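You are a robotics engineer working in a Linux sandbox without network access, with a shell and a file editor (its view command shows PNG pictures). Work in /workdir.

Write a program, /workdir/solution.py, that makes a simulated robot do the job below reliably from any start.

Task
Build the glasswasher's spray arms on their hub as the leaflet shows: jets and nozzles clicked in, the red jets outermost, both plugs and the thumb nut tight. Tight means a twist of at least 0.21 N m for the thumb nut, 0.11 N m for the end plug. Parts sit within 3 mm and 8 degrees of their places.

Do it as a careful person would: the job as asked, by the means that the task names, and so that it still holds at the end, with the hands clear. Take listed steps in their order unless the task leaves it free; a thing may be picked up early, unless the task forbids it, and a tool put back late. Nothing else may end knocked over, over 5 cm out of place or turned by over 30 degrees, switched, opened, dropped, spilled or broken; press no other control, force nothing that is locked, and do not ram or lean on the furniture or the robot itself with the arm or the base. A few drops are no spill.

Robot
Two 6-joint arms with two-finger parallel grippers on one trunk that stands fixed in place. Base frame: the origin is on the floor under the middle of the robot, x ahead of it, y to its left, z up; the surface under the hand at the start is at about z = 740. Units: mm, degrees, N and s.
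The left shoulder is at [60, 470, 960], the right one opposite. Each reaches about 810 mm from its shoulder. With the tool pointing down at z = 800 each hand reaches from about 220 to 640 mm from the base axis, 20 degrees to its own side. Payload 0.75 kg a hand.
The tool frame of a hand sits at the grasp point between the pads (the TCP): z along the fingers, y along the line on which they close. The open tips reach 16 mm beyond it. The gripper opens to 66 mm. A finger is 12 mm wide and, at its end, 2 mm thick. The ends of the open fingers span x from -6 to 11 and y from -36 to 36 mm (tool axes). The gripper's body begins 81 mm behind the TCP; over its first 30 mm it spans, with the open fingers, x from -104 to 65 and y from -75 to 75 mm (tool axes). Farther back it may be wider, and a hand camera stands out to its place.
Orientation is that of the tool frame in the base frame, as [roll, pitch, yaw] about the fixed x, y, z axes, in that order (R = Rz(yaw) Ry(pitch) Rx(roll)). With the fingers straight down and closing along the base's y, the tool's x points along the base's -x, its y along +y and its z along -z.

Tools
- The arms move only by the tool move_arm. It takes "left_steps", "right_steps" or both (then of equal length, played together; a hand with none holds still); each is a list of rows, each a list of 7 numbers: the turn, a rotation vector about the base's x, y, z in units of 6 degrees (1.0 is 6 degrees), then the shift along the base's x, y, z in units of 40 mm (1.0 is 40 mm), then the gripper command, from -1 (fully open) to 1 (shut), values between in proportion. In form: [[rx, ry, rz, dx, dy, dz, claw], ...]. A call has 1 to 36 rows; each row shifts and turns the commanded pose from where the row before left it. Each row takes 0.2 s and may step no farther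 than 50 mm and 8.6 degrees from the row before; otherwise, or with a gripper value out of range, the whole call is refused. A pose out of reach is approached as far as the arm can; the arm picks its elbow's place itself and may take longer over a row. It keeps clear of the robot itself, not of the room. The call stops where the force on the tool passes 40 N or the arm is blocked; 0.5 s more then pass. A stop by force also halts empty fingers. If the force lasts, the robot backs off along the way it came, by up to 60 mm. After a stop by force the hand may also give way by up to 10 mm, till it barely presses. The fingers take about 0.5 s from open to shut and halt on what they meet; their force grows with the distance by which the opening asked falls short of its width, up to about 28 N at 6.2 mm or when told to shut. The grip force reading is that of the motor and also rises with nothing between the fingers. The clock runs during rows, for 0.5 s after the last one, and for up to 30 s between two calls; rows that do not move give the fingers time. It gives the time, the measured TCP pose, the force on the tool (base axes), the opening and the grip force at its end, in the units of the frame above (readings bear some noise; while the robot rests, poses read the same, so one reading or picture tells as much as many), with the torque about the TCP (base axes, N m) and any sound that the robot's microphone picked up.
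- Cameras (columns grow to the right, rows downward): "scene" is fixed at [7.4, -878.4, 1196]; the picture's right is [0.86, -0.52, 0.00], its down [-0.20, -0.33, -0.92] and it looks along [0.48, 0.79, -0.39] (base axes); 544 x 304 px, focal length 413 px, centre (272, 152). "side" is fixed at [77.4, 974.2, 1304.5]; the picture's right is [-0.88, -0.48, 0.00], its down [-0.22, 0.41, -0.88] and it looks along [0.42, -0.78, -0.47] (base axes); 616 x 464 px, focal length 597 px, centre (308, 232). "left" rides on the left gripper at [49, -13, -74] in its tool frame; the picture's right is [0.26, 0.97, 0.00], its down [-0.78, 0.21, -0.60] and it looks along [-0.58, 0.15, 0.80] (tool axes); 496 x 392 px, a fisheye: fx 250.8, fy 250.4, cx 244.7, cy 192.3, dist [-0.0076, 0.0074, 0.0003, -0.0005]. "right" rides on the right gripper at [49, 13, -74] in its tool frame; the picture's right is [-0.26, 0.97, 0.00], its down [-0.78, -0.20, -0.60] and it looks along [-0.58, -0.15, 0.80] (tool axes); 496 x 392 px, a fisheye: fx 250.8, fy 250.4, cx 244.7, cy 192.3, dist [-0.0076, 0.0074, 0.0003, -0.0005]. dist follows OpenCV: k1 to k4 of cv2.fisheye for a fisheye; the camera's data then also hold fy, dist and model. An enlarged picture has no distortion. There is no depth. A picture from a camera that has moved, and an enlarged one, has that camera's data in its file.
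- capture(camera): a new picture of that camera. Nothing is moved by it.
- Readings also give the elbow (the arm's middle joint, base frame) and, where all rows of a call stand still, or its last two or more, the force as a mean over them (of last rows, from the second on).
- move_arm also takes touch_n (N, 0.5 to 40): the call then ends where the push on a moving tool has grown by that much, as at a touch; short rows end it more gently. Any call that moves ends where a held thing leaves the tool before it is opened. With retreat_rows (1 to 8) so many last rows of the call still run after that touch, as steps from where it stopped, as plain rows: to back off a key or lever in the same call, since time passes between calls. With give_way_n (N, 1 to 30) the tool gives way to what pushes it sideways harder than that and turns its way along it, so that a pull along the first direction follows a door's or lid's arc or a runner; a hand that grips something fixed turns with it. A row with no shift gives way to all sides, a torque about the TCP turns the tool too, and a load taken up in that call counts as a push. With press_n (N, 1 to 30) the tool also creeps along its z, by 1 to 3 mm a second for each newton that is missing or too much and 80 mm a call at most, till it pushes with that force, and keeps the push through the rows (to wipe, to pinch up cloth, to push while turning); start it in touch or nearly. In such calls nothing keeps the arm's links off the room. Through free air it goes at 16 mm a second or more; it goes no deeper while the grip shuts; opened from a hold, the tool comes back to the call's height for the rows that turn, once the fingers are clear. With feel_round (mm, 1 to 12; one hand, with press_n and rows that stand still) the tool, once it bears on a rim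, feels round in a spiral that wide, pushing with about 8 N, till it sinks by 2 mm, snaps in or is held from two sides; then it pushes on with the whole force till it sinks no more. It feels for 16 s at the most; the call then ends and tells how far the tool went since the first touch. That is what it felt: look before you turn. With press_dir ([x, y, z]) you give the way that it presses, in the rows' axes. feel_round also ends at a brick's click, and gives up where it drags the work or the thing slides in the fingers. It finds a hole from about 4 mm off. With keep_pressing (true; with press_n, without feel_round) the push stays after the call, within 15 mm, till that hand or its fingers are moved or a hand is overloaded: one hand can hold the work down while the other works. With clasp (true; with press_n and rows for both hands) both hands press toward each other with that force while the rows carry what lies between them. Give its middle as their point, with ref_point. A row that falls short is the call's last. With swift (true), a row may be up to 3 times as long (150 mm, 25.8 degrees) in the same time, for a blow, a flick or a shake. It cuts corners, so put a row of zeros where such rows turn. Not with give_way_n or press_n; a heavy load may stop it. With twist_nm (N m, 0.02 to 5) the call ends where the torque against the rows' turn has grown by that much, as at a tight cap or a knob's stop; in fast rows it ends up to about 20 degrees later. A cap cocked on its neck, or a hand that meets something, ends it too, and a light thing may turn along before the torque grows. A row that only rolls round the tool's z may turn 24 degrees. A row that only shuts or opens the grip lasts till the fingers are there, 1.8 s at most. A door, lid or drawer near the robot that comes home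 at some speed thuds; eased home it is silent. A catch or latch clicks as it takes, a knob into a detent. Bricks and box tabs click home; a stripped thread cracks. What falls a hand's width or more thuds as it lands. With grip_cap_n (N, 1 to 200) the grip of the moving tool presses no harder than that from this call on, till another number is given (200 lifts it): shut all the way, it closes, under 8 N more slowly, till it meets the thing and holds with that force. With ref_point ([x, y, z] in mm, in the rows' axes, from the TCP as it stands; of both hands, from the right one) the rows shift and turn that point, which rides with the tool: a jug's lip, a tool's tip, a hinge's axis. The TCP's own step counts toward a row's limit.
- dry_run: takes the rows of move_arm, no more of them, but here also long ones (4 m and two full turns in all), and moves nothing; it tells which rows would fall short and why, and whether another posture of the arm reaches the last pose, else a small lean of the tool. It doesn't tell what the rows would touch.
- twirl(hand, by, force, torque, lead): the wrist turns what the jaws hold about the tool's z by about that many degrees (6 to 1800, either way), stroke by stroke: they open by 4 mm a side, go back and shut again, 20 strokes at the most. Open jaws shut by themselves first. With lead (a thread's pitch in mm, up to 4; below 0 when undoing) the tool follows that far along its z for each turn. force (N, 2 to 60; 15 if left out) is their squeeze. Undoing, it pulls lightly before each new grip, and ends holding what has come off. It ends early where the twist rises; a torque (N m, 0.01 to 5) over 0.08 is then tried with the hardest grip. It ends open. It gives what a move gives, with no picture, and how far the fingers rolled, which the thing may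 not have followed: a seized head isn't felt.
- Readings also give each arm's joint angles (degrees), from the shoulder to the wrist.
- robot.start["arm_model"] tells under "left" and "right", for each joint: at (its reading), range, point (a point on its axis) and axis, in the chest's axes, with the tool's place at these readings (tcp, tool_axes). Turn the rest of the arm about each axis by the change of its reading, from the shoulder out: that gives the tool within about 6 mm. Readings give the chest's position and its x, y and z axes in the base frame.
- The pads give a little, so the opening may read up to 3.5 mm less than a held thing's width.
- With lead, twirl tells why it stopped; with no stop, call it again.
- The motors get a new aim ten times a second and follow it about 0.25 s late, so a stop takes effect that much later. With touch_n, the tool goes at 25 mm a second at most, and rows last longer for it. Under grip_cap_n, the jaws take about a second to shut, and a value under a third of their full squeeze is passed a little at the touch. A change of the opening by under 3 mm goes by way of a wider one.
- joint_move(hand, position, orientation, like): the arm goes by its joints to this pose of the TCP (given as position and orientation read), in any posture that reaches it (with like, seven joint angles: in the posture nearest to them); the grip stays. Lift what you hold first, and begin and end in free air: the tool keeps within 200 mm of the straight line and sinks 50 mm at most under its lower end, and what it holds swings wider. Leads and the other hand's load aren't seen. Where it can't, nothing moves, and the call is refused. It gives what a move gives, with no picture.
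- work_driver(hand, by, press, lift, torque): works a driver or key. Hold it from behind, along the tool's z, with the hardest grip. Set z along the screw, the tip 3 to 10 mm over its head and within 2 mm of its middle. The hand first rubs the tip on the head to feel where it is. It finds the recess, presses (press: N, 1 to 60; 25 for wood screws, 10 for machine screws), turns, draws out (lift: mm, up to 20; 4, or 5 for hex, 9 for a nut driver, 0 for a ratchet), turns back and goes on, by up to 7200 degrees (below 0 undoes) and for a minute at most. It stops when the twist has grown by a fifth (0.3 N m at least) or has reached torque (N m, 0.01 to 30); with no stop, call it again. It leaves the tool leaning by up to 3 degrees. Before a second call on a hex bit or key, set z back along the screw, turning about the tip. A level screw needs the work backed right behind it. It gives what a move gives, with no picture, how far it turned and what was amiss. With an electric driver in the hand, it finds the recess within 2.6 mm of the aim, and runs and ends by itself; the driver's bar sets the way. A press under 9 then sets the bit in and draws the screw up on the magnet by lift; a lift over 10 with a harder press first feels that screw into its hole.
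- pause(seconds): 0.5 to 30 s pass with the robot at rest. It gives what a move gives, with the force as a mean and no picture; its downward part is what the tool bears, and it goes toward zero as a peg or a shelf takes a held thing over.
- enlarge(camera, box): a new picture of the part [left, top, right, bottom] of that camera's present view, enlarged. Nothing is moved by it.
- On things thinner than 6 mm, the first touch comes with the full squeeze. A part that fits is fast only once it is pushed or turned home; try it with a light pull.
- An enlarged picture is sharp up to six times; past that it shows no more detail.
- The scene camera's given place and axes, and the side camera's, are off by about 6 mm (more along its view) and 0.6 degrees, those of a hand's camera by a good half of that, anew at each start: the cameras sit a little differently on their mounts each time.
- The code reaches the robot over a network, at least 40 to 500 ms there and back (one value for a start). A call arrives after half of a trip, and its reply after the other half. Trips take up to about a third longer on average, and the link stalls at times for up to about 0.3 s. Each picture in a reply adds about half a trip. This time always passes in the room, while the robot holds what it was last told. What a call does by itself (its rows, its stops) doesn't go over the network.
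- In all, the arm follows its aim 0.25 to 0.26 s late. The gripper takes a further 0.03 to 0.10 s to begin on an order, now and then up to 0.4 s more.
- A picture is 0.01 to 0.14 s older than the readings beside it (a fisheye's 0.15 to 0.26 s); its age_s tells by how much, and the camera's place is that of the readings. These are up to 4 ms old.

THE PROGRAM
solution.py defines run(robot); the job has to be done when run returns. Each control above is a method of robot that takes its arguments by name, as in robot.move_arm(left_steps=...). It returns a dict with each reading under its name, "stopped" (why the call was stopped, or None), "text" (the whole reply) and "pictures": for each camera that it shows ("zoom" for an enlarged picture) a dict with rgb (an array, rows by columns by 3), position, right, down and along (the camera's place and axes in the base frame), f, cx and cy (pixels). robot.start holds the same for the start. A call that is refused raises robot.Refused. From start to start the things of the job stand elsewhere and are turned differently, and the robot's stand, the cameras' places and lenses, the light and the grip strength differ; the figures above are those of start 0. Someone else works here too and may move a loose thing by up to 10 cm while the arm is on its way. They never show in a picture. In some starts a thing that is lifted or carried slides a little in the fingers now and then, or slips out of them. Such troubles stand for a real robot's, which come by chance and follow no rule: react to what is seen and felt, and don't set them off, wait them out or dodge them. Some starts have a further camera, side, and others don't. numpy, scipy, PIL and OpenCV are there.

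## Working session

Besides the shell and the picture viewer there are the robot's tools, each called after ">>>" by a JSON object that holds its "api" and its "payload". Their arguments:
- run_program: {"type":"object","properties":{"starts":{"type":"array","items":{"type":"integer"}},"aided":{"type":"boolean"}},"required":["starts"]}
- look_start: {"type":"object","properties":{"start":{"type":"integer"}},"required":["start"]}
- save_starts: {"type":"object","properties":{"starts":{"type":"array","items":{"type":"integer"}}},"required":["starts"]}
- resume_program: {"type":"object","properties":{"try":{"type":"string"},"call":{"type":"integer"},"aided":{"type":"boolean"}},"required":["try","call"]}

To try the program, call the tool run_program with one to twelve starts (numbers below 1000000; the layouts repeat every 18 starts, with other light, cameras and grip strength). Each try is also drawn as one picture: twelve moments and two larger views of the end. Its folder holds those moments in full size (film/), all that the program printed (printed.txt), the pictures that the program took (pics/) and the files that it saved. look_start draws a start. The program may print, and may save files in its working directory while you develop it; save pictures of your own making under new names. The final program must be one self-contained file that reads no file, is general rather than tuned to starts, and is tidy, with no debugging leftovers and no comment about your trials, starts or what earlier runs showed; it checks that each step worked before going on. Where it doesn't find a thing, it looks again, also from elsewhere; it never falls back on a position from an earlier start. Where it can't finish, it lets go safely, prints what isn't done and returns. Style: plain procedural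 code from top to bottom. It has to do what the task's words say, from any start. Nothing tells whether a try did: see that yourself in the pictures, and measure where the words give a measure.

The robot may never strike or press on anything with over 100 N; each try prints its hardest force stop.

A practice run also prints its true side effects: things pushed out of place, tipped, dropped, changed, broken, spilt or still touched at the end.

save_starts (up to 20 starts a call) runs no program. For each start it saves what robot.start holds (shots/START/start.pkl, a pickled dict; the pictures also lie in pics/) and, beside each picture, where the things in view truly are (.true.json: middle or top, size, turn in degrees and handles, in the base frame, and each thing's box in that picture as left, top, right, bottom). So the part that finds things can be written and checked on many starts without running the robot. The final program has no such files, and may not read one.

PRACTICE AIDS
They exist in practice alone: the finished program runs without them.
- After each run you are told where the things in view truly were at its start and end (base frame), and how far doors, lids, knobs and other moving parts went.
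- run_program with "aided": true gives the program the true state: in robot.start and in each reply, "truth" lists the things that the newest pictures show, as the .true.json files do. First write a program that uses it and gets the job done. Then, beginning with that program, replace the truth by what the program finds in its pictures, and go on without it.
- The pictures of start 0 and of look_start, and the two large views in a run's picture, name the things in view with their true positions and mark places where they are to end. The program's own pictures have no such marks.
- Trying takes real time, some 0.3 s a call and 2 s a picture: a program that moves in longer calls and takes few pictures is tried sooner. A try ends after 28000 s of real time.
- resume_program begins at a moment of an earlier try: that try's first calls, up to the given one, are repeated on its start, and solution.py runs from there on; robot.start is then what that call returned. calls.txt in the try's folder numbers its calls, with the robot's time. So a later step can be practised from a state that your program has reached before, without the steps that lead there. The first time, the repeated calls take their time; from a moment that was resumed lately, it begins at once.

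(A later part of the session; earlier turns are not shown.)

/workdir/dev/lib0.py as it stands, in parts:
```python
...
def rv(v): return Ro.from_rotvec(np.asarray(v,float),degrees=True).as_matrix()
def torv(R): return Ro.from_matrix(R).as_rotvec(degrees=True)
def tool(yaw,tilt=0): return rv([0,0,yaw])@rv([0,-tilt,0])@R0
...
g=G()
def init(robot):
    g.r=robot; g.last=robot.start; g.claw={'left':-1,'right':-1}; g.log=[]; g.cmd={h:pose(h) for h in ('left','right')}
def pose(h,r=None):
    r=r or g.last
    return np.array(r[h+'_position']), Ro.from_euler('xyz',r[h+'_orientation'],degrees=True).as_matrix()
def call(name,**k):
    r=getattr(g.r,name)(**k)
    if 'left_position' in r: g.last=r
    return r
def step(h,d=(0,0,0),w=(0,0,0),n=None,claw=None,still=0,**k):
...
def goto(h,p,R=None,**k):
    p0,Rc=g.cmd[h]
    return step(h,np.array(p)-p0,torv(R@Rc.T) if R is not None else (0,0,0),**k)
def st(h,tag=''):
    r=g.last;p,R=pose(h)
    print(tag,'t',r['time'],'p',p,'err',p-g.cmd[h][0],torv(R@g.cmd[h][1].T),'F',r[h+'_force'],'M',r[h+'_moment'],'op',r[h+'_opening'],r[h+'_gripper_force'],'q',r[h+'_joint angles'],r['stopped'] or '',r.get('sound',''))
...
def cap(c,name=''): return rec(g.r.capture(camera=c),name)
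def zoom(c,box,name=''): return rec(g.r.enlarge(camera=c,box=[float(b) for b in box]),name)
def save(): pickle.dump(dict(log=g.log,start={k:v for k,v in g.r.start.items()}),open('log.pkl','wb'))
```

```bash
cd /workdir; python3 -c "
import json,glob,pickle
def L(i):
    T={}
    for f in glob.glob(f'shots/{i}/pics/*.true.json'):
        for t in json.load(open(f))['things']:
            T[(t['name'],tuple(t['centre']))]=t
    return T
for i in list(range(18,36))+[9000,123457]:
    a=L(i);b=L(i%18)
    s=pickle.load(open(f'shots/{i}/start.pkl','rb'))
    print(i,len(set(a)-set(b)),list(s['pictures']),s['pictures']['scene']['position'],s['pictures']['scene']['rgb'].shape,s['pictures']['left']['f'],s['left_position'],s['arm_model']['left']['point'][1],[k[1] for k in a if 'hub' in k[0]])
for i in range(18):
    for k,t in L(i).items():
        if t['tilt']: print(i,k,t['tilt'],t['yaw'],t['size'],t['foot_top_z'])
"
```

```text
18 1 ['scene', 'right', 'left', 'side'] [ 119.2 -575.9 1716.9] (304, 544, 3) 250.8 [386.5, 156.6, 959.6] [60.0, 470.0, 0.0] [(501.0, 114.0, 816.0)]
19 2 ['scene', 'right', 'left', 'side'] [ 323.5   84.2 1839.2] (304, 544, 3) 250.8 [281.7, 66.3, 1082.2] [60.0, 470.0, 0.0] [(545.0, 0.0, 816.0)]
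20 0 ['scene', 'right', 'left', 'side'] [ 951.4 -714.1 1655.5] (304, 544, 3) 250.8 [349.2, 53.9, 1023.3] [60.0, 470.0, 0.0] [(557.0, -203.0, 816.0)]
21 0 ['scene', 'right', 'left', 'side'] [ 669.2 -105.5 1927.7] (304, 544, 3) 250.8 [347.9, 55.5, 980.5] [60.0, 470.0, 0.0] [(457.0, 28.0, 816.0)]
22 0 ['scene', 'right', 'left', 'side'] [ 769.2 -964.8 1716.1] (304, 544, 3) 250.8 [377.3, 279.9, 1032.9] [60.0, 470.0, 0.0] [(501.0, 55.0, 816.0)]
23 0 ['scene', 'right', 'left', 'side'] [ 920.1 -399.7 1595.7] (304, 544, 3) 250.8 [460.7, 343.8, 994.5] [60.0, 470.0, 0.0] [(435.0, 169.0, 816.0)]
24 0 ['scene', 'right', 'left', 'side'] [ 338.6  182.7 1930.5] (304, 544, 3) 250.8 [334.1, 250.7, 1038.4] [60.0, 470.0, 0.0] [(565.0, 150.0, 816.0)]
25 0 ['scene', 'right', 'left', 'side'] [   9.5 -771.4 1226.7] (304, 544, 3) 250.8 [337.6, 106.2, 1024.7] [60.0, 470.0, 0.0] [(564.0, 45.0, 816.0)]
26 0 ['scene', 'right', 'left', 'side'] [ 206.  -708.8 1482.4] (304, 544, 3) 250.8 [274.6, 93.1, 1074.7] [60.0, 470.0, 0.0] [(496.0, 166.0, 816.0)]
27 3 ['scene', 'right', 'left', 'side'] [ -43.6 -793.1 1281.9] (304, 544, 3) 250.8 [326.4, 136.2, 1055.8] [60.0, 470.0, 0.0] [(579.0, 80.0, 816.0)]
28 3 ['scene', 'right', 'left', 'side'] [ 875.9 -364.2 1655. ] (304, 544, 3) 250.8 [426.9, 276.1, 986.6] [60.0, 470.0, 0.0] [(572.0, 144.0, 816.0)]
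29 2 ['scene', 'right', 'left', 'side'] [ 852.8 -425.7 1640.9] (304, 544, 3) 250.8 [281.1, 68.5, 1042.2] [60.0, 470.0, 0.0] [(568.0, 61.0, 816.0)]
30 3 ['scene', 'right', 'left', 'side'] [ 950.  -114.6 1743.6] (304, 544, 3) 250.8 [363.5, 206.1, 993.5] [60.0, 470.0, 0.0] [(495.0, 150.0, 816.0)]
31 0 ['scene', 'right', 'left', 'side'] [ 177.8 -894.5 1100. ] (304, 544, 3) 250.8 [264.8, 118.7, 1074.4] [60.0, 470.0, 0.0] [(556.0, 146.0, 816.0)]
32 0 ['scene', 'right', 'left', 'side'] [ 814.5 -725.9 1614.8] (304, 544, 3) 250.8 [329.4, 129.2, 1019.3] [60.0, 470.0, 0.0] [(534.0, 27.0, 816.0)]
33 5 ['scene', 'right', 'left', 'side'] [ 182.9 -844.  1463.3] (304, 544, 3) 250.8 [350.1, 42.4, 958.3] [60.0, 470.0, 0.0] [(448.0, -51.0, 816.0)]
34 0 ['scene', 'right', 'left', 'side'] [   88.9 -1192.6  1142.9] (304, 544, 3) 250.8 [286.2, -29.0, 958.2] [60.0, 470.0, 0.0] [(471.0, -297.0, 816.0)]
35 0 ['scene', 'right', 'left', 'side'] [ -203.2 -1249.3  1447.8] (304, 544, 3) 250.8 [288.1, 9.1, 1033.9] [60.0, 470.0, 0.0] [(562.0, -186.0, 816.0)]
9000 0 ['scene', 'right', 'left', 'side'] [ 192.3 -895.  1328.9] (304, 544, 3) 250.8 [267.6, 111.7, 1067.7] [60.0, 470.0, 0.0] [(501.0, 114.0, 816.0)]
123457 0 ['scene', 'right', 'left', 'side'] [ 984.  -198.9 1735.5] (304, 544, 3) 250.8 [326.7, 135.9, 1004.7] [60.0, 470.0, 0.0] [(556.0, 146.0, 816.0)]
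1 ('wash jet', (367.0, -259.0, 755.0)) 180 58.0 [18.0, 18.0, 23.0] [744.0, 767.0]
3 ('wash jet', (532.0, -417.0, 749.0)) 90 133.0 [18.0, 18.0, 23.0] [738.0, 760.0]
4 ('end plug', (352.0, -132.0, 752.0)) 90 -170.0 [25.0, 25.0, 32.0] [738.0, 767.0]
6 ('wash jet', (365.0, -241.0, 753.0)) 64 75.0 [18.0, 18.0, 23.0] [737.0, 769.0]
7 ('wash jet', (469.0, -177.0, 756.0)) 29 78.0 [18.0, 18.0, 23.0] [741.0, 771.0]
8 ('wash jet', (398.0, -302.0, 758.0)) 32 -28.0 [18.0, 18.0, 23.0] [742.0, 774.0]
11 ('wash jet', (436.0, -127.0, 756.0)) 21 -81.0 [18.0, 18.0, 23.0] [742.0, 771.0]
12 ('end plug', (578.0, -344.0, 752.0)) 90 -8.0 [25.0, 25.0, 32.0] [735.0, 770.0]
13 ('end plug', (345.0, -409.0, 756.0)) 180 -91.0 [25.0, 25.0, 32.0] [740.0, 772.0]
14 ('wash jet', (374.0, -275.0, 756.0)) 6 9.0 [18.0, 18.0, 23.0] [743.0, 768.0]
15 ('wash jet', (445.0, -276.0, 756.0)) 21 158.0 [18.0, 18.0, 23.0] [742.0, 771.0]
```

```bash
cd /workdir; python3 -c "
import json,glob,pickle
def L(i):
    T={}
    for f in glob.glob(f'shots/{i}/pics/*.true.json'):
        for t in json.load(open(f))['things']:
            T[(t['name'],tuple(t['centre']))]=t
    return T
for i in [18,19,27,28,29,30,33]:
    a=L(i);b=L(i%18)
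    print(i,[(k,a[k]['tilt']) for k in set(a)-set(b)],'\n   was',[(k,b[k]['tilt']) for k in set(b)-set(a)])
"
cat > dev/e2.py <<'E'
def campose(h):
    p,R=pose(h); return p+R@np.array([49,-13 if h=='left' else 13,-74.])
def px(pic,X):
    Y=(np.array(X,float)-pic['position'])@np.c_[pic['right'],pic['down'],pic['along']]
    r=np.hypot(Y[0],Y[1]); th=np.arctan2(r,Y[2])
    return np.array([pic['cx']+pic['f']*th*Y[0]/r,pic['cy']+pic['f']*th*Y[1]/r])
def look(h,X,yaw,tilt,dist,half,name):
    R=tool(yaw,tilt)
    d=R@np.array([-0.58,0.15 if h=='left' else -0.15,0.80])
    d=R@rv([0,18,0])@np.array([-0.58,0.15 if h=='left' else -0.15,0.80])
    c=np.array(X)-dist*d
    p=c-R@np.array([49,-13 if h=='left' else 13,-74.])
    q=g.cmd[h][0]
    if np.linalg.norm(q[:2]-p[:2])>100:
        goto(h,[q[0],q[1],max(q[2],950)])
        goto(h,[p[0],p[1],max(p[2],950)],R)
    goto(h,p,R,still=2)
    pic=cap(h,name)
    T=[t for t in g.log[-1]['truth'] if np.linalg.norm(np.array(t['centre'])-X)<15 and 'box' in t]
    u=px(pic,X)
    if T: b=T[0]['box']; u=np.array([b[0]+b[2],b[1]+b[3]])/2
    zoom(h,[max(0,u[0]-half),max(0,u[1]-half),min(496,u[0]+half),min(392,u[1]+half)],name)
def run(robot):
    init(robot)
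    goto('left',[380,350,1000],tool(0))
    h='right'
    for X,n,half,d in [([322,-77,751],'jet',30,150),([414,-117,756],'plug',40,150),([551,-278,757],'screen',90,220),([380,-290,757],'rack',120,260),([481,-471,751],'red',30,150)]:
        for tilt in (0,35):
            if X[0]<400 and tilt and n=='rack': continue
            look(h,X,40 if X[1]>-300 else 0,tilt,d+(30 if tilt else 0),half,n)
    look(h,[268,-390,750],60,0,150,40,'nut')
    goto(h,[380,-350,1000],tool(0))
    h='left'
    for X,n,half,d in [([339,149,744],'washer',40,150),([344,477,761],'sleeve',40,150),([695,560,746],'ring',40,200),([509,306,759],'wash',60,200),([600,305,759],'wash2',70,200),([511,381,756],'rinse',60,200),([600,381,756],'rinse2',70,200),([501,114,870],'hubtop',50,160),([501,114,800],'hub',100,260)]:
        for tilt in (-15,25):
            if n=='ring' and tilt<0 or n=='sleeve' and tilt>0: continue
            look(h,X,-40 if X[1]<200 else 0,tilt,d+(20 if tilt>0 else 0),half,n)
    save()
E
cat dev/lib0.py dev/e2.py > solution.py
```

```text
18 [(('thumb nut', (268.0, -389.0, 750.0)), 0)] 
   was [(('thumb nut', (268.0, -390.0, 750.0)), 0)]
19 [(('bearing ring', (623.0, 162.0, 746.0)), 0), (('drive jet', (379.0, -44.0, 751.0)), 0)] 
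   was [(('drive jet', (379.0, -45.0, 751.0)), 0), (('bearing ring', (623.0, 161.0, 746.0)), 0)]
27 [(('wash jet', (549.0, -463.0, 751.0)), 0), (('bearing ring', (645.0, 509.0, 755.0)), 0), (('drive jet', (429.0, -423.0, 751.0)), 0)] 
   was [(('drive jet', (430.0, -423.0, 751.0)), 0), (('bearing ring', (645.0, 510.0, 755.0)), 0), (('wash jet', (549.0, -462.0, 751.0)), 0)]
28 [(('wash jet', (667.0, -84.0, 751.0)), 0), (('drive jet', (404.0, -396.0, 751.0)), 0), (('rinse arm', (514.0, 510.0, 756.0)), 0)] 
   was [(('rinse arm', (515.0, 510.0, 756.0)), 0), (('drive jet', (404.0, -397.0, 751.0)), 0), (('wash jet', (667.0, -85.0, 751.0)), 0)]
29 [(('end plug', (293.0, -30.0, 756.0)), 0), (('wash jet', (436.0, -126.0, 756.0)), 21)] 
   was [(('wash jet', (436.0, -127.0, 756.0)), 21), (('end plug', (292.0, -30.0, 756.0)), 0)]
30 [(('wash jet', (540.0, -14.0, 751.0)), 0), (('spacer sleeve', (456.0, 292.0, 753.0)), 0), (('rinse arm', (505.0, 473.0, 756.0)), 0)] 
   was [(('spacer sleeve', (456.0, 293.0, 753.0)), 0), (('wash jet', (540.0, -13.0, 751.0)), 0), (('rinse arm', (505.0, 474.0, 756.0)), 0)]
33 [(('wash jet', (592.0, -220.0, 751.0)), 0), (('end plug', (662.0, -354.0, 756.0)), 0), (('wash jet', (445.0, -277.0, 756.0)), 21), (('rinse arm', (486.0, 339.0, 756.0)), 0), (('drive jet', (572.0, -549.0, 751.0)), 0)] 
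   was [(('end plug', (663.0, -353.0, 756.0)), 0), (('drive jet', (572.0, -548.0, 751.0)), 0), (('rinse arm', (486.0, 340.0, 756.0)), 0), (('wash jet', (445.0, -276.0, 756.0)), 21), (('wash jet', (592.0, -219.0, 751.0)), 0)]
```

>>> {"api": "run_program", "payload": {"starts": [0], "aided": true}}

```text
start 0: the program ran to its end; ended at 103 s after 106 calls; force stops 0; side effects: none; picture: runs/007_start0/film.png
truly, at the start (base frame, mm): spray arm hub middle [501.0, 114.0, 816.0], turned 77.0 degrees; scrap screen middle [551.0, -278.0, 757.0], turned -90.0 degrees; bearing ring middle [695.0, 560.0, 746.0], turned -22.0 degrees; wash arm middle [509.0, 306.0, 759.0], turned -1.0 degrees; spacer sleeve middle [344.0, 477.0, 761.0], turned -119.0 degrees; rinse arm middle [511.0, 381.0, 756.0], turned -91.0 degrees; thrust washer middle [339.0, 149.0, 744.0], turned 96.0 degrees; thumb nut middle [268.0, -390.0, 750.0], turned 133.0 degrees; wash jet middle [581.0, -59.0, 751.0], turned 150.0 degrees; wash jet middle [322.0, -77.0, 751.0], turned -138.0 degrees; wash jet middle [276.0, 37.0, 751.0], turned 13.0 degrees; wash jet middle [321.0, 4.0, 751.0], turned 120.0 degrees; drive jet middle [481.0, -471.0, 751.0], turned -5.0 degrees; drive jet middle [599.0, -106.0, 751.0], turned -171.0 degrees; end plug middle [414.0, -117.0, 756.0], turned 150.0 degrees; end plug middle [522.0, -437.0, 756.0], turned 15.0 degrees
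truly, at the end (base frame, mm): spray arm hub middle [501.0, 114.0, 816.0], turned 77.0 degrees; scrap screen middle [551.0, -278.0, 757.0], turned -90.0 degrees; bearing ring middle [695.0, 560.0, 746.0], turned -22.0 degrees; wash arm middle [509.0, 306.0, 759.0], turned -1.0 degrees; spacer sleeve middle [344.0, 477.0, 761.0], turned -119.0 degrees; rinse arm middle [511.0, 381.0, 756.0], turned -91.0 degrees; thrust washer middle [339.0, 149.0, 744.0], turned 96.0 degrees; thumb nut middle [268.0, -390.0, 750.0], turned 133.0 degrees; wash jet middle [581.0, -59.0, 751.0], turned 150.0 degrees; wash jet middle [322.0, -77.0, 751.0], turned -138.0 degrees; wash jet middle [276.0, 37.0, 751.0], turned 13.0 degrees; wash jet middle [321.0, 4.0, 751.0], turned 120.0 degrees; drive jet middle [481.0, -471.0, 751.0], turned -5.0 degrees; drive jet middle [599.0, -106.0, 751.0], turned -171.0 degrees; end plug middle [414.0, -117.0, 756.0], turned 150.0 degrees; end plug middle [448.0, -425.0, 753.0], turned 80.0 degrees
```

```bash
cd /workdir; cat runs/007_start0/printed.txt | head; python3 -c "
import pickle,cv2,numpy as np
L=pickle.load(open('runs/007_start0/log.pkl','rb'))['log']
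Z=[e for e in L if e['pic']['rgb'].shape[0]==496]
print(len(L),len(Z))
for e in L:
  print(e['name'],e['read']['time'],[ (t['centre'],t['tilt']) for t in e['truth'] if t['name']=='end plug' and t['centre'][1]<-300],end='; ') if e['pic']['rgb'].shape[0]==496 else 0
for k in range(0,len(Z),12):
    M=np.zeros((496*3,496*4,3),np.uint8)
    for j,e in enumerate(Z[k:k+12]):
        im=e['pic']['rgb'][::-1,::-1,::-1].copy(); cv2.putText(im,str(k+j)+e['name'],(5,25),0,0.8,(0,255,255),2)
        M[j//4*496:j//4*496+496,j%4*496:j%4*496+496]=im
    cv2.imwrite(f'dev/z{k//12}.png',M)
"
```

```text
52 26
jet 4.6 [([522.0, -437.0, 756.0], 0)]; jet 7.0 [([522.0, -437.0, 756.0], 0)]; plug 12.0 [([522.0, -437.0, 756.0], 0)]; plug 14.5 [([522.0, -437.0, 756.0], 0)]; screen 19.4 [([522.0, -437.0, 756.0], 0)]; screen 21.7 [([522.0, -437.0, 756.0], 0)]; rack 26.0 [([522.0, -437.0, 756.0], 0)]; red 30.8 [([448.0, -425.0, 753.0], 90)]; red 33.1 [([448.0, -425.0, 753.0], 90)]; nut 39.4 [([448.0, -425.0, 753.0], 90)]; washer 46.6 [([448.0, -425.0, 753.0], 90)]; washer 48.9 [([448.0, -425.0, 753.0], 90)]; sleeve 54.8 [([448.0, -425.0, 753.0], 90)]; ring 60.5 [([448.0, -425.0, 753.0], 90)]; wash 65.8 [([448.0, -425.0, 753.0], 90)]; wash 68.2 [([448.0, -425.0, 753.0], 90)]; wash2 73.3 [([448.0, -425.0, 753.0], 90)]; wash2 75.6 [([448.0, -425.0, 753.0], 90)]; rinse 77.8 [([448.0, -425.0, 753.0], 90)]; rinse 80.3 [([448.0, -425.0, 753.0], 90)]; rinse2 85.3 [([448.0, -425.0, 753.0], 90)]; rinse2 87.7 [([448.0, -425.0, 753.0], 90)]; hubtop 93.3 [([448.0, -425.0, 753.0], 90)]; hubtop 95.7 [([448.0, -425.0, 753.0], 90)]; hub 98.1 [([448.0, -425.0, 753.0], 90)]; hub 102.3 [([448.0, -425.0, 753.0], 90)]; 
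```

View /workdir/dev/z0.png

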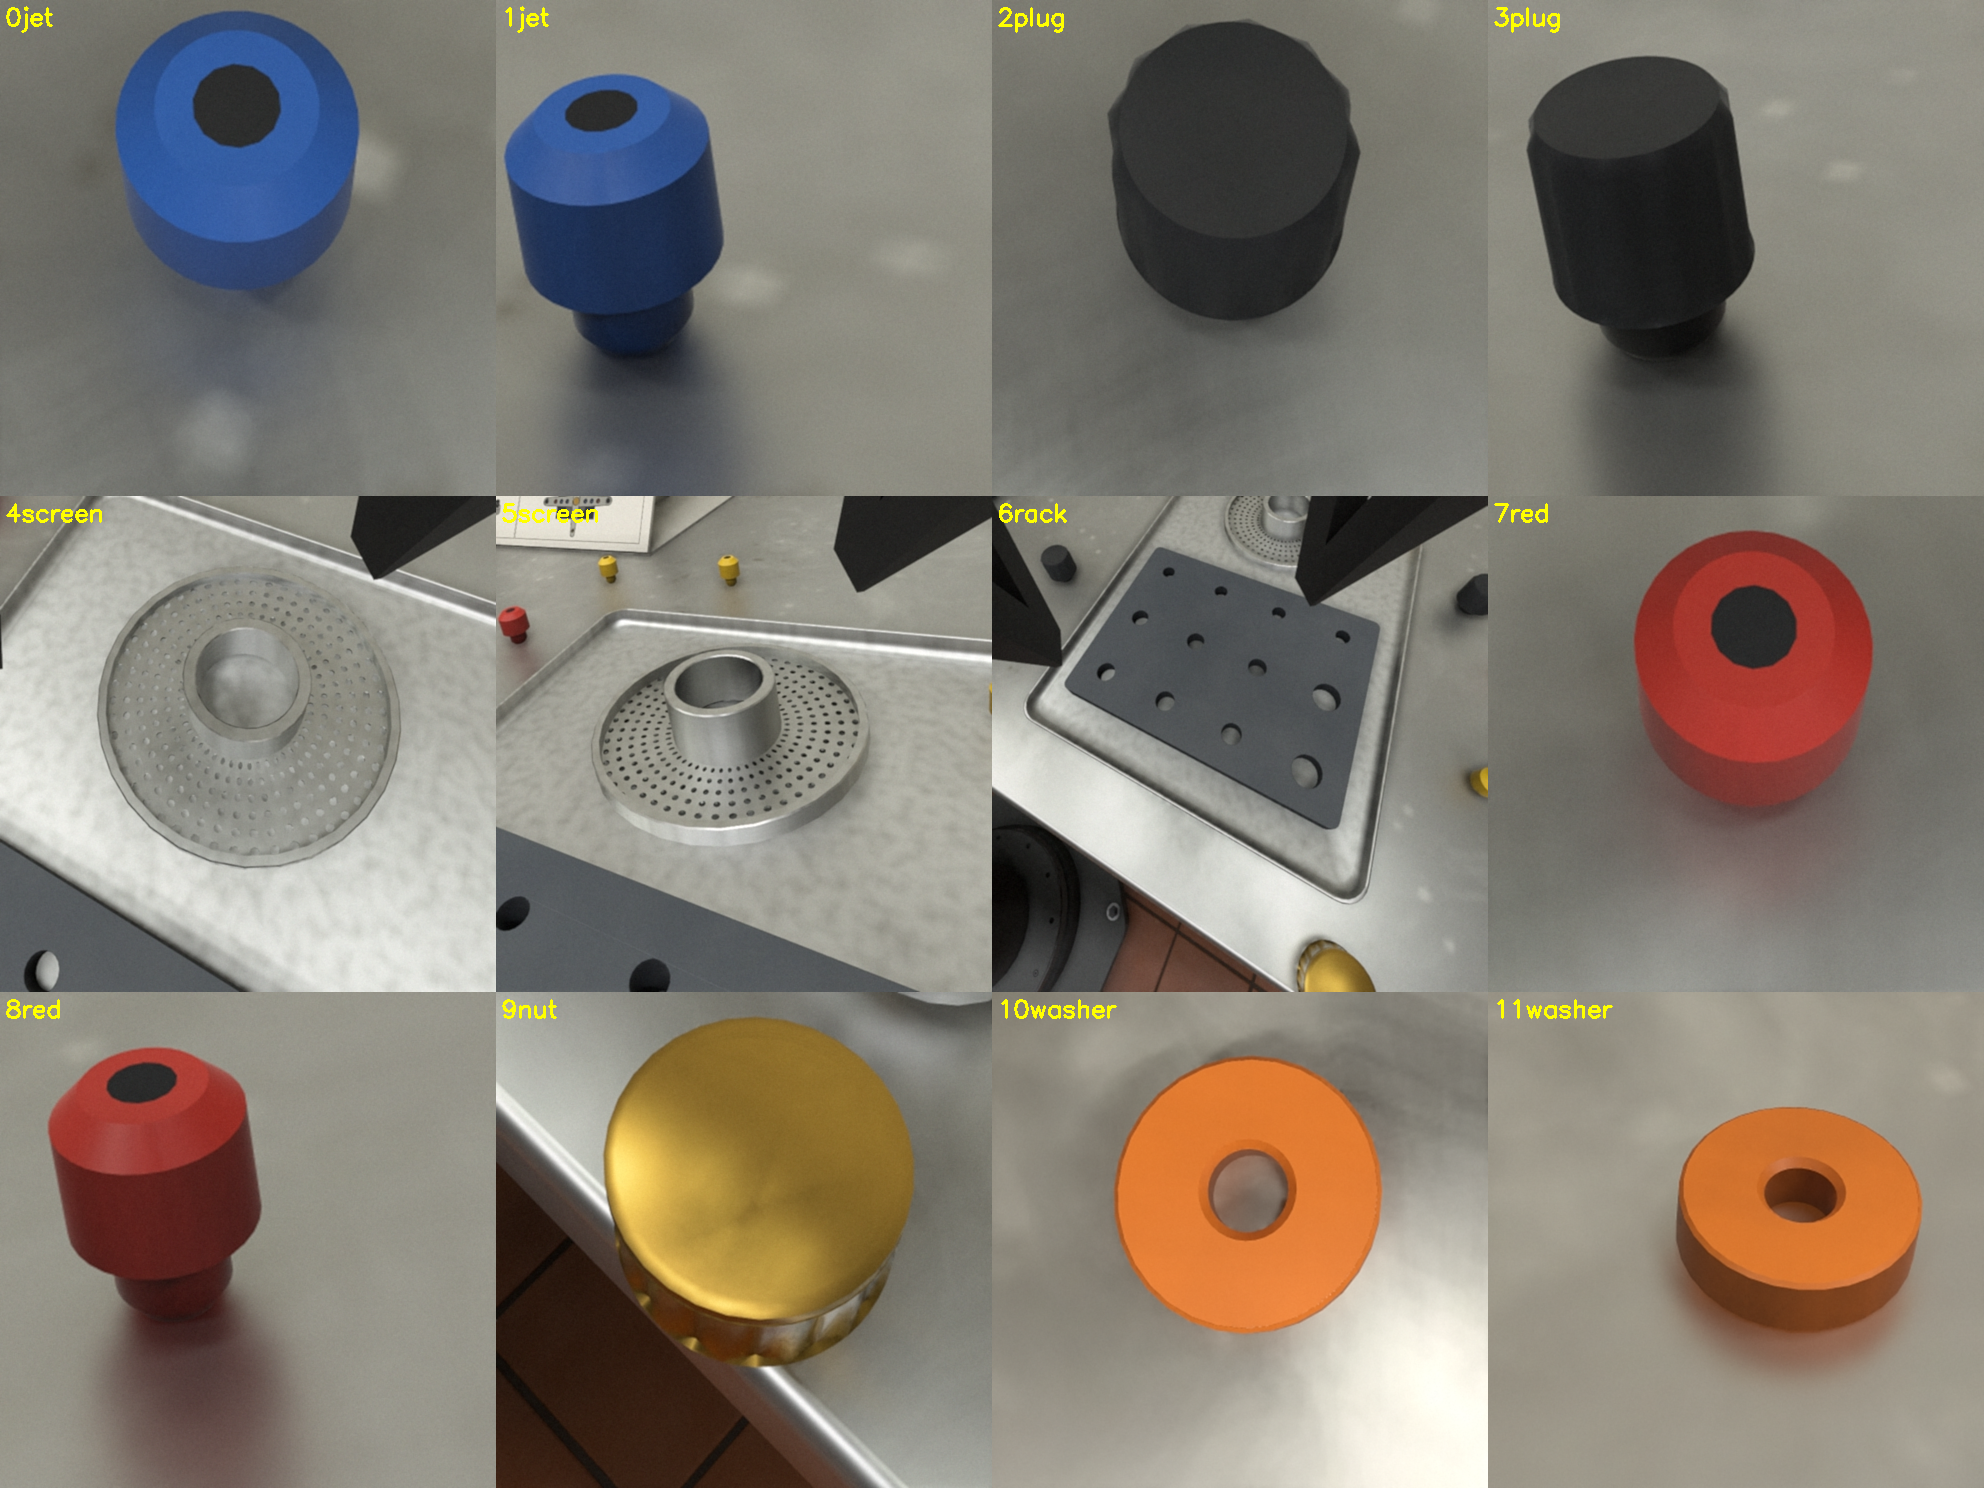

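View /workdir/dev/z1.png

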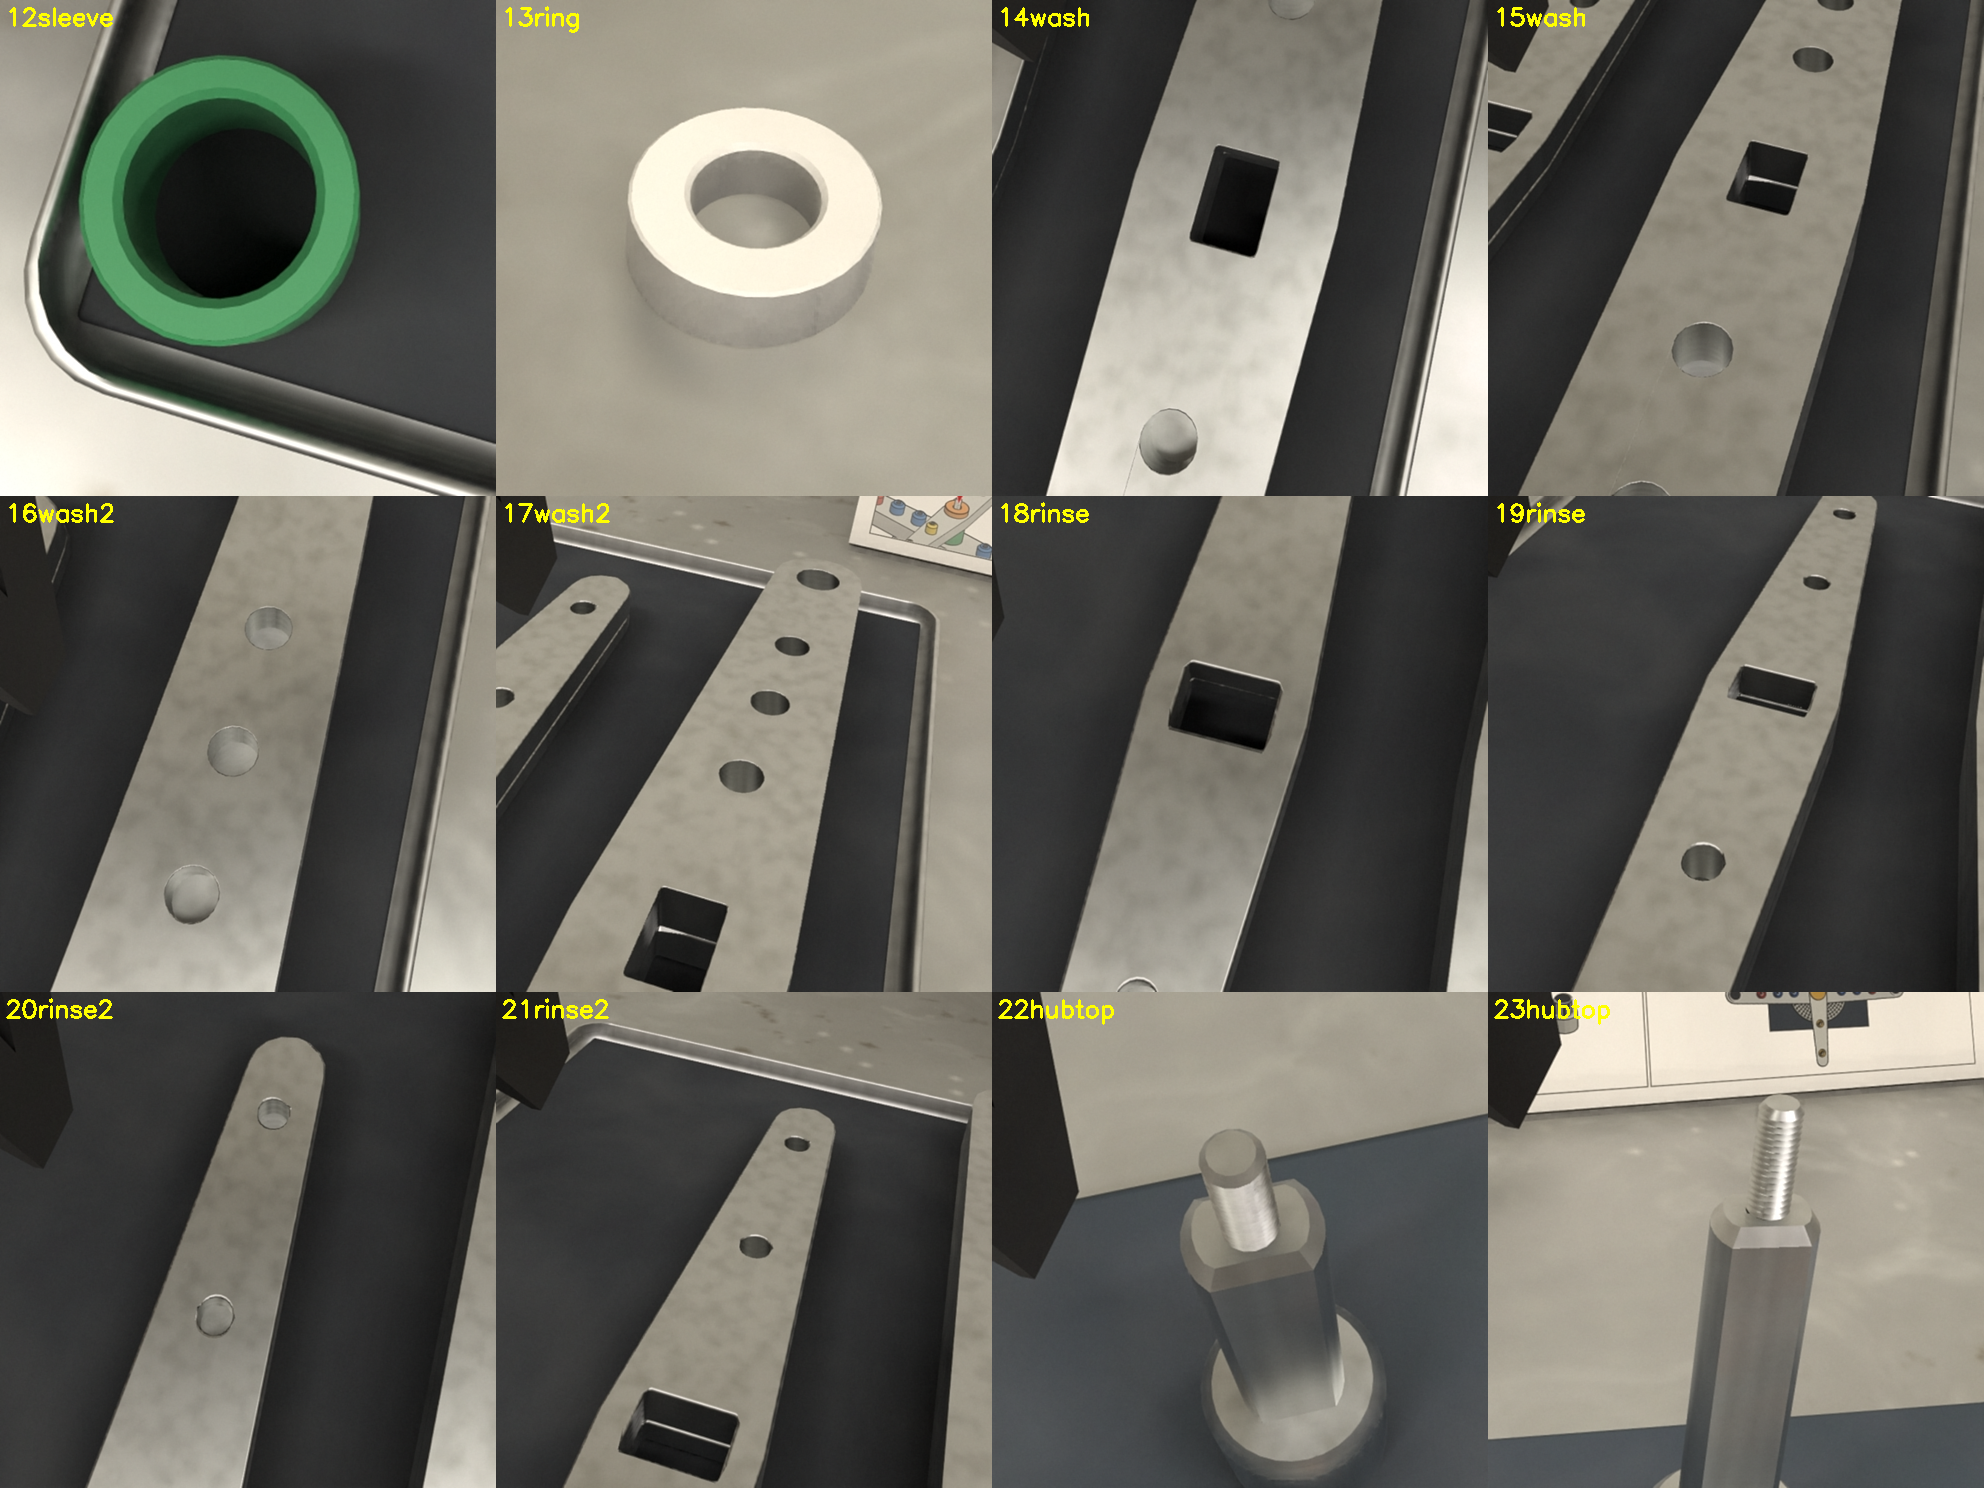

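```bash
cd /workdir
cat > dev/e3.py <<'E'
def tr(n): print([ (t['centre'],t['yaw'],t['tilt']) for t in g.last['truth'] if n in t['name']])
def run(robot):
    init(robot)
    goto('right',[350,-350,1000],tool(0))
    h='left'
    goto(h,[420,200,1000],tool(-13))
    goto(h,[505,112,940],tool(-13),still=2); st(h)
    cap(h,'above'); zoom('side',[250,120,410,280],'above')
    goto(h,[505,112,850],n=9,still=2); st(h)
    cap(h,'at'); zoom('side',[250,140,410,300],'at')
    step(h,claw=1); st(h,'shut'); tr('hub')
    cap(h,'shut')
    for i in range(8):
        step(h,[0,0,4],still=2); st(h,'up'); tr('hub')
    zoom('side',[250,140,410,300],'up')
    for i in range(5):
        step(h,[-8,6,0],still=2); st(h,'side'); tr('hub')
    for i in range(3):
        step(h,[-20,15,0],n=3,still=2); st(h,'side'); tr('hub')
    for i in range(3):
        step(h,w=[0,0,15],n=3,still=2); st(h,'turn'); tr('hub')
    step(h,[0,0,-32],n=8); st(h); tr('hub')
    step(h,claw=-1); step(h,[0,0,120]); tr('hub')
    save()
E
cat dev/lib0.py dev/e3.py > solution.py
```

```text
(no output)
```

>>> {"api": "run_program", "payload": {"starts": [0], "aided": true}}

```text
start 0: the program ran to its end; ended at 41 s after 33 calls; force stops 0; side effects: none; picture: runs/008_start0/film.png
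truly, at the start (base frame, mm): spray arm hub middle [501.0, 114.0, 816.0], turned 77.0 degrees; scrap screen middle [551.0, -278.0, 757.0], turned -90.0 degrees; bearing ring middle [695.0, 560.0, 746.0], turned -22.0 degrees; wash arm middle [509.0, 306.0, 759.0], turned -1.0 degrees; spacer sleeve middle [344.0, 477.0, 761.0], turned -119.0 degrees; rinse arm middle [511.0, 381.0, 756.0], turned -91.0 degrees; thrust washer middle [339.0, 149.0, 744.0], turned 96.0 degrees; thumb nut middle [268.0, -390.0, 750.0], turned 133.0 degrees; wash jet middle [581.0, -59.0, 751.0], turned 150.0 degrees; wash jet middle [322.0, -77.0, 751.0], turned -138.0 degrees; wash jet middle [276.0, 37.0, 751.0], turned 13.0 degrees; wash jet middle [321.0, 4.0, 751.0], turned 120.0 degrees; drive jet middle [481.0, -471.0, 751.0], turned -5.0 degrees; drive jet middle [599.0, -106.0, 751.0], turned -171.0 degrees; end plug middle [414.0, -117.0, 756.0], turned 150.0 degrees; end plug middle [522.0, -437.0, 756.0], turned 15.0 degrees
truly, at the end (base frame, mm): spray arm hub middle [398.0, 171.0, 816.0], turned 31.0 degrees; scrap screen middle [551.0, -278.0, 757.0], turned -90.0 degrees; bearing ring middle [695.0, 560.0, 746.0], turned -22.0 degrees; wash arm middle [510.0, 326.0, 759.0], turned -5.0 degrees; spacer sleeve middle [357.0, 509.0, 761.0], turned -123.0 degrees; rinse arm middle [517.0, 401.0, 756.0], turned -95.0 degrees; thrust washer middle [291.0, 208.0, 744.0], turned 117.0 degrees; thumb nut middle [268.0, -390.0, 750.0], turned 133.0 degrees; wash jet middle [581.0, -59.0, 751.0], turned 150.0 degrees; wash jet middle [322.0, -77.0, 751.0], turned -138.0 degrees; wash jet middle [276.0, 37.0, 751.0], turned 13.0 degrees; wash jet middle [321.0, 4.0,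 751.0], turned 120.0 degrees; drive jet middle [481.0, -471.0, 751.0], turned -5.0 degrees; drive jet middle [599.0, -106.0, 751.0], turned -171.0 degrees; end plug middle [414.0, -117.0, 756.0], turned 150.0 degrees; end plug middle [522.0, -437.0, 756.0], turned 15.0 degrees
-30.9] [ 0.9  2.4 -0.6] F [14.2, -13.7, -11.1] M [0.29, -0.04, 0.02] op 19.8 28.1 q [39.2, 47.8, 0.0, 55.0, 0.9, 79.6, 25.3]  
[([482.0, 124.0, 816.0], 70.0, 0)]
side t 23.5 p [472.5 127.1 851.5] err [ -8.5  -2.9 -30.5] [ 0.8  2.5 -0.8] F [10.8, -13.7, -13.7] M [0.18, -0.16, -0.05] op 19.8 28.1 q [39.4, 45.3, 0.0, 59.7, 1.0, 77.5, 25.4]  
[([473.0, 129.0, 816.0], 67.0, 0)]
side t 24.6 p [465.2 134.5 851.7] err [ -7.8  -1.5 -30.3] [ 0.9  2.5 -0.7] F [12.9, -12.4, -14.4] M [0.25, -0.06, -0.04] op 19.8 28.3 q [39.3, 42.9, 0.0, 64.1, 0.9, 75.5, 25.4]  
[([466.0, 136.0, 816.0], 67.0, 0)]
side t 25.9 p [453.9 136.5 852.2] err [-11.1  -5.5 -29.8] [ 0.6  2.6 -1.1] F [11.1, -13.8, -13.4] M [0.22, -0.09, -0.06] op 19.8 27.8 q [39.8, 40.6, 0.0, 68.3, 1.2, 73.5, 25.3]  
[([455.0, 138.0, 816.0], 62.0, 0)]
side t 27.4 p [425.8 145.2 853.1] err [-19.2 -11.8 -28.9] [ 0.6  3.3 -1.9] F [6.6, -15.5, -15.0] M [0.25, 0.0, -0.05] op 19.5 28.3 q [40.9, 35.7, 0.0, 77.2, 1.8, 70.2, 25.3]  
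[([429.0, 146.0, 816.0], 49.0, 0)]
side t 29.1 p [405.2 161.3 855.6] err [-19.8 -10.7 -26.4] [ 0.7  3.4 -1.9] F [5.5, -11.7, -17.7] M [0.09, 0.1, -0.13] op 17.5 28.3 q [41.1, 30.8, 0.0, 85.4, 1.8, 66.9, 25.4]  
[([412.0, 161.0, 816.0], 40.0, 0)]
side t 30.6 p [384.2 173.2 863.9] err [-20.8 -13.8 -18.1] [-0.1  3.  -2.1] F [-2.0, -10.7, -4.2] M [0.67, -0.37, -0.05] op 8.2 10.9 q [41.6, 25.5, 0.0, 92.8, 2.2, 64.0, 25.5]  
[([400.0, 171.0, 819.0], 32.0, 1)]
turn t 32.2 p [380.5 169.3 865.5] err [-24.5 -17.7 -16.5] [-0.2  2.7 -3. ] F [-0.1, -13.4, -10.5] M [0.24, 0.11, -0.22] op 0.0 24.3 q [42.3, 25.1, 0.0, 92.9, 2.2, 63.9, 40.2]  
[([399.0, 170.0, 817.0], 31.0, 0)]
STOPPED stopped in row 5 (left hand): the held thing left the tool; the commanded pose is now the measured one
turn t 34.1 p [379.9 167.9 873.6] err [0. 0. 0.] [0. 0. 0.] F [-0.4, -0.5, 2.1] M [0.05, -0.01, 0.01] op 0.0 22.0 q [42.7, 24.1, 0.0, 93.0, 1.6, 64.1, 55.7] stopped in row 5 (left hand): the held thing left the tool; the commanded pose is now the measured one 
[([398.0, 171.0, 816.0], 31.0, 0)]
turn t 35.7 p [379.3 165.3 873.4] err [-0.6 -2.6 -0.2] [ 0.2 -0.2 -0.6] F [1.3, -2.4, 0.8] M [0.03, 0.02, -0.05] op 0.0 22.0 q [43.1, 24.1, 0.0, 93.0, 1.5, 63.7, 70.6]  
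[([398.0, 171.0, 816.0], 31.0, 0)]
 t 37.9 p [377.3 158.5 851.1] err [-2.6 -9.4  9.5] [-0.9 -1.1 -1.1] F [-2.8, -3.3, 6.8] M [0.15, -0.11, -0.09] op 0.0 21.6 q [43.8, 25.8, 0.0, 94.9, 1.8, 58.6, 70.6]  
[([398.0, 171.0, 816.0], 31.0, 0)]
[([398.0, 171.0, 816.0], 31.0, 0)]
```

```bash
cd /workdir; d=$(ls -d runs/* | tail -1); sed 's/ q \[.*\]//' $d/printed.txt | head -26 
```

```text
 t 5.4 p [505.  117.8 935.7] err [ 0.   5.8 -4.3] [-0.3  1.   0.2] F [-7.7, 6.0, -1.9] M [-0.03, -0.05, -0.05] op 66.0 0.0  
 t 8.5 p [506.  116.  852.2] err [1.  4.  2.2] [-0.9  0.2  0.4] F [1.4, -1.2, 1.1] M [-0.03, 0.03, 0.0] op 66.0 0.0  
shut t 9.9 p [501.9 112.3 849.1] err [-3.1  0.3 -0.9] [-0.9  0.3 -0.2] F [2.1, -1.7, 2.0] M [0.14, 0.03, 0.1] op 19.8 28.5  
[([501.0, 114.0, 816.0], 77.0, 0)]
up t 11.3 p [501.8 112.3 849.2] err [-3.2  0.3 -4.8] [-0.7  0.4 -0.2] F [-3.3, 0.5, -4.5] M [0.0, -0.14, 0.06] op 19.8 28.1  
[([501.0, 114.0, 816.0], 77.0, 0)]
up t 12.5 p [501.7 112.3 849.3] err [-3.3  0.3 -8.7] [-0.6  0.4 -0.2] F [-0.5, 0.1, -8.1] M [0.03, -0.17, 0.08] op 19.8 28.1  
[([501.0, 114.0, 816.0], 77.0, 0)]
up t 13.7 p [500.  112.9 849.3] err [ -5.    0.9 -12.7] [-0.1  0.8 -0.4] F [-2.5, 0.1, -10.8] M [0.09, -0.27, -0.01] op 19.8 27.5  
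[([500.0, 115.0, 816.0], 76.0, 0)]
up t 14.9 p [498.8 113.5 849.5] err [ -6.2   1.5 -16.5] [ 0.3  1.4 -0.5] F [-3.6, 1.9, -12.5] M [0.19, -0.28, -0.1] op 19.8 27.9  
[([498.0, 116.0, 816.0], 76.0, 0)]
up t 16.1 p [497.3 114.2 849.6] err [ -7.7   2.2 -20.4] [ 0.6  1.8 -0.5] F [-5.7, 2.0, -14.1] M [0.12, -0.26, -0.04] op 19.8 28.3  
[([497.0, 116.0, 816.0], 75.0, 0)]
up t 17.3 p [496.1 114.7 849.9] err [ -8.9   2.7 -24.1] [ 0.9  2.  -0.5] F [-2.2, 1.1, -15.3] M [0.16, -0.24, -0.04] op 19.8 27.6  
[([496.0, 117.0, 816.0], 75.0, 0)]
up t 18.5 p [494.1 116.2 850.4] err [-10.9   4.2 -27.6] [ 1.5  2.9 -0.5] F [-9.0, 6.3, -19.5] M [0.07, -0.2, -0.12] op 19.8 28.0  
[([494.0, 118.0, 816.0], 74.0, 0)]
up t 19.7 p [493.3 116.9 850.7] err [-11.7   4.9 -31.3] [ 1.8  3.1 -0.5] F [-4.9, 3.5, -19.7] M [0.08, -0.21, -0.09] op 19.8 28.3  
[([493.0, 119.0, 816.0], 74.0, 0)]
side t 21.1 p [491.5 117.5 850.8] err [ -5.5  -0.5 -31.2] [ 0.9  2.2 -0.5] F [15.5, -14.7, -11.4] M [0.22, -0.08, -0.04] op 19.8 27.7  
[([491.0, 120.0, 816.0], 73.0, 0)]
side t 22.2 p [481.9 122.5 851.1] err [ -7.1  -1.5 -30.9] [ 0.9  2.4 -0.6] F [14.2, -13.7, -11.1] M [0.29, -0.04, 0.02] op 19.8 28.1  
[([482.0, 124.0, 816.0], 70.0, 0)]
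side t 23.5 p [472.5 127.1 851.5] err [ -8.5  -2.9 -30.5] [ 0.8  2.5 -0.8] F [10.8, -13.7, -13.7] M [0.18, -0.16, -0.05] op 19.8 28.1  
[([473.0, 129.0, 816.0], 67.0, 0)]
```

```bash
cd /workdir
cat > dev/e4.py <<'E'
M=[]
def note(h,tag):
    M.append(dict(h=h,tag=tag,cmd=g.cmd[h],read={k:v for k,v in g.last.items() if k not in('pictures','truth','text')}))
def both(T,still=1):
    rows={}
    D={h:(np.array(T[h][0])-g.cmd[h][0],torv(T[h][1]@g.cmd[h][1].T)) for h in T}
    n=int(max(max(1,np.ceil(np.linalg.norm(d)/35),np.ceil(np.linalg.norm(w)/8)) for d,w in D.values()))
    for h,(d,w) in D.items():
        rows[h+'_steps']=[[float(x) for x in [*(w/n/6),*(d/n/40),g.claw[h]]]]*n+[[0,0,0,0,0,0,g.claw[h]]]*still
        g.cmd[h]=(np.array(T[h][0],float),T[h][1])
    r=call('move_arm',**rows)
    if r['stopped']:
        print(r['stopped'])
        for h in T: g.cmd[h]=pose(h)
def run(robot):
    init(robot)
    rng=np.random.default_rng(1)
    both({'left':([380,330,1000],tool(0)),'right':([380,-330,1000],tool(0))})
    for i in range(14):
        T={}
        for h,s in (('left',1),('right',-1)):
            while 1:
                p=np.array([rng.uniform(300,560),s*rng.uniform(190,480),rng.uniform(920,1020)])
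                R=tool(-s*rng.uniform(-30,80),rng.uniform(-15,35))
                W=p-200*R[:,2]-[60,s*470,960]
                if np.linalg.norm(W)<585 and np.linalg.norm(W[:2])>260: break
            T[h]=(p,R)
        both(T)
        for h in T: note(h,'big'); cap(h,h)
        if i%2==0:
            for k in range(3):
                both({h:(T[h][0]+rng.normal(0,7,3),rv(rng.normal(0,1.5,3))@T[h][1]) for h in T})
                for h in T:
                    note(h,'small')
                    if i in (0,4): cap(h,h)
    pickle.dump(M,open('M.pkl','wb'))
    save()
E
cat dev/lib0.py dev/e4.py > solution.py
```

```text
(no output)
```

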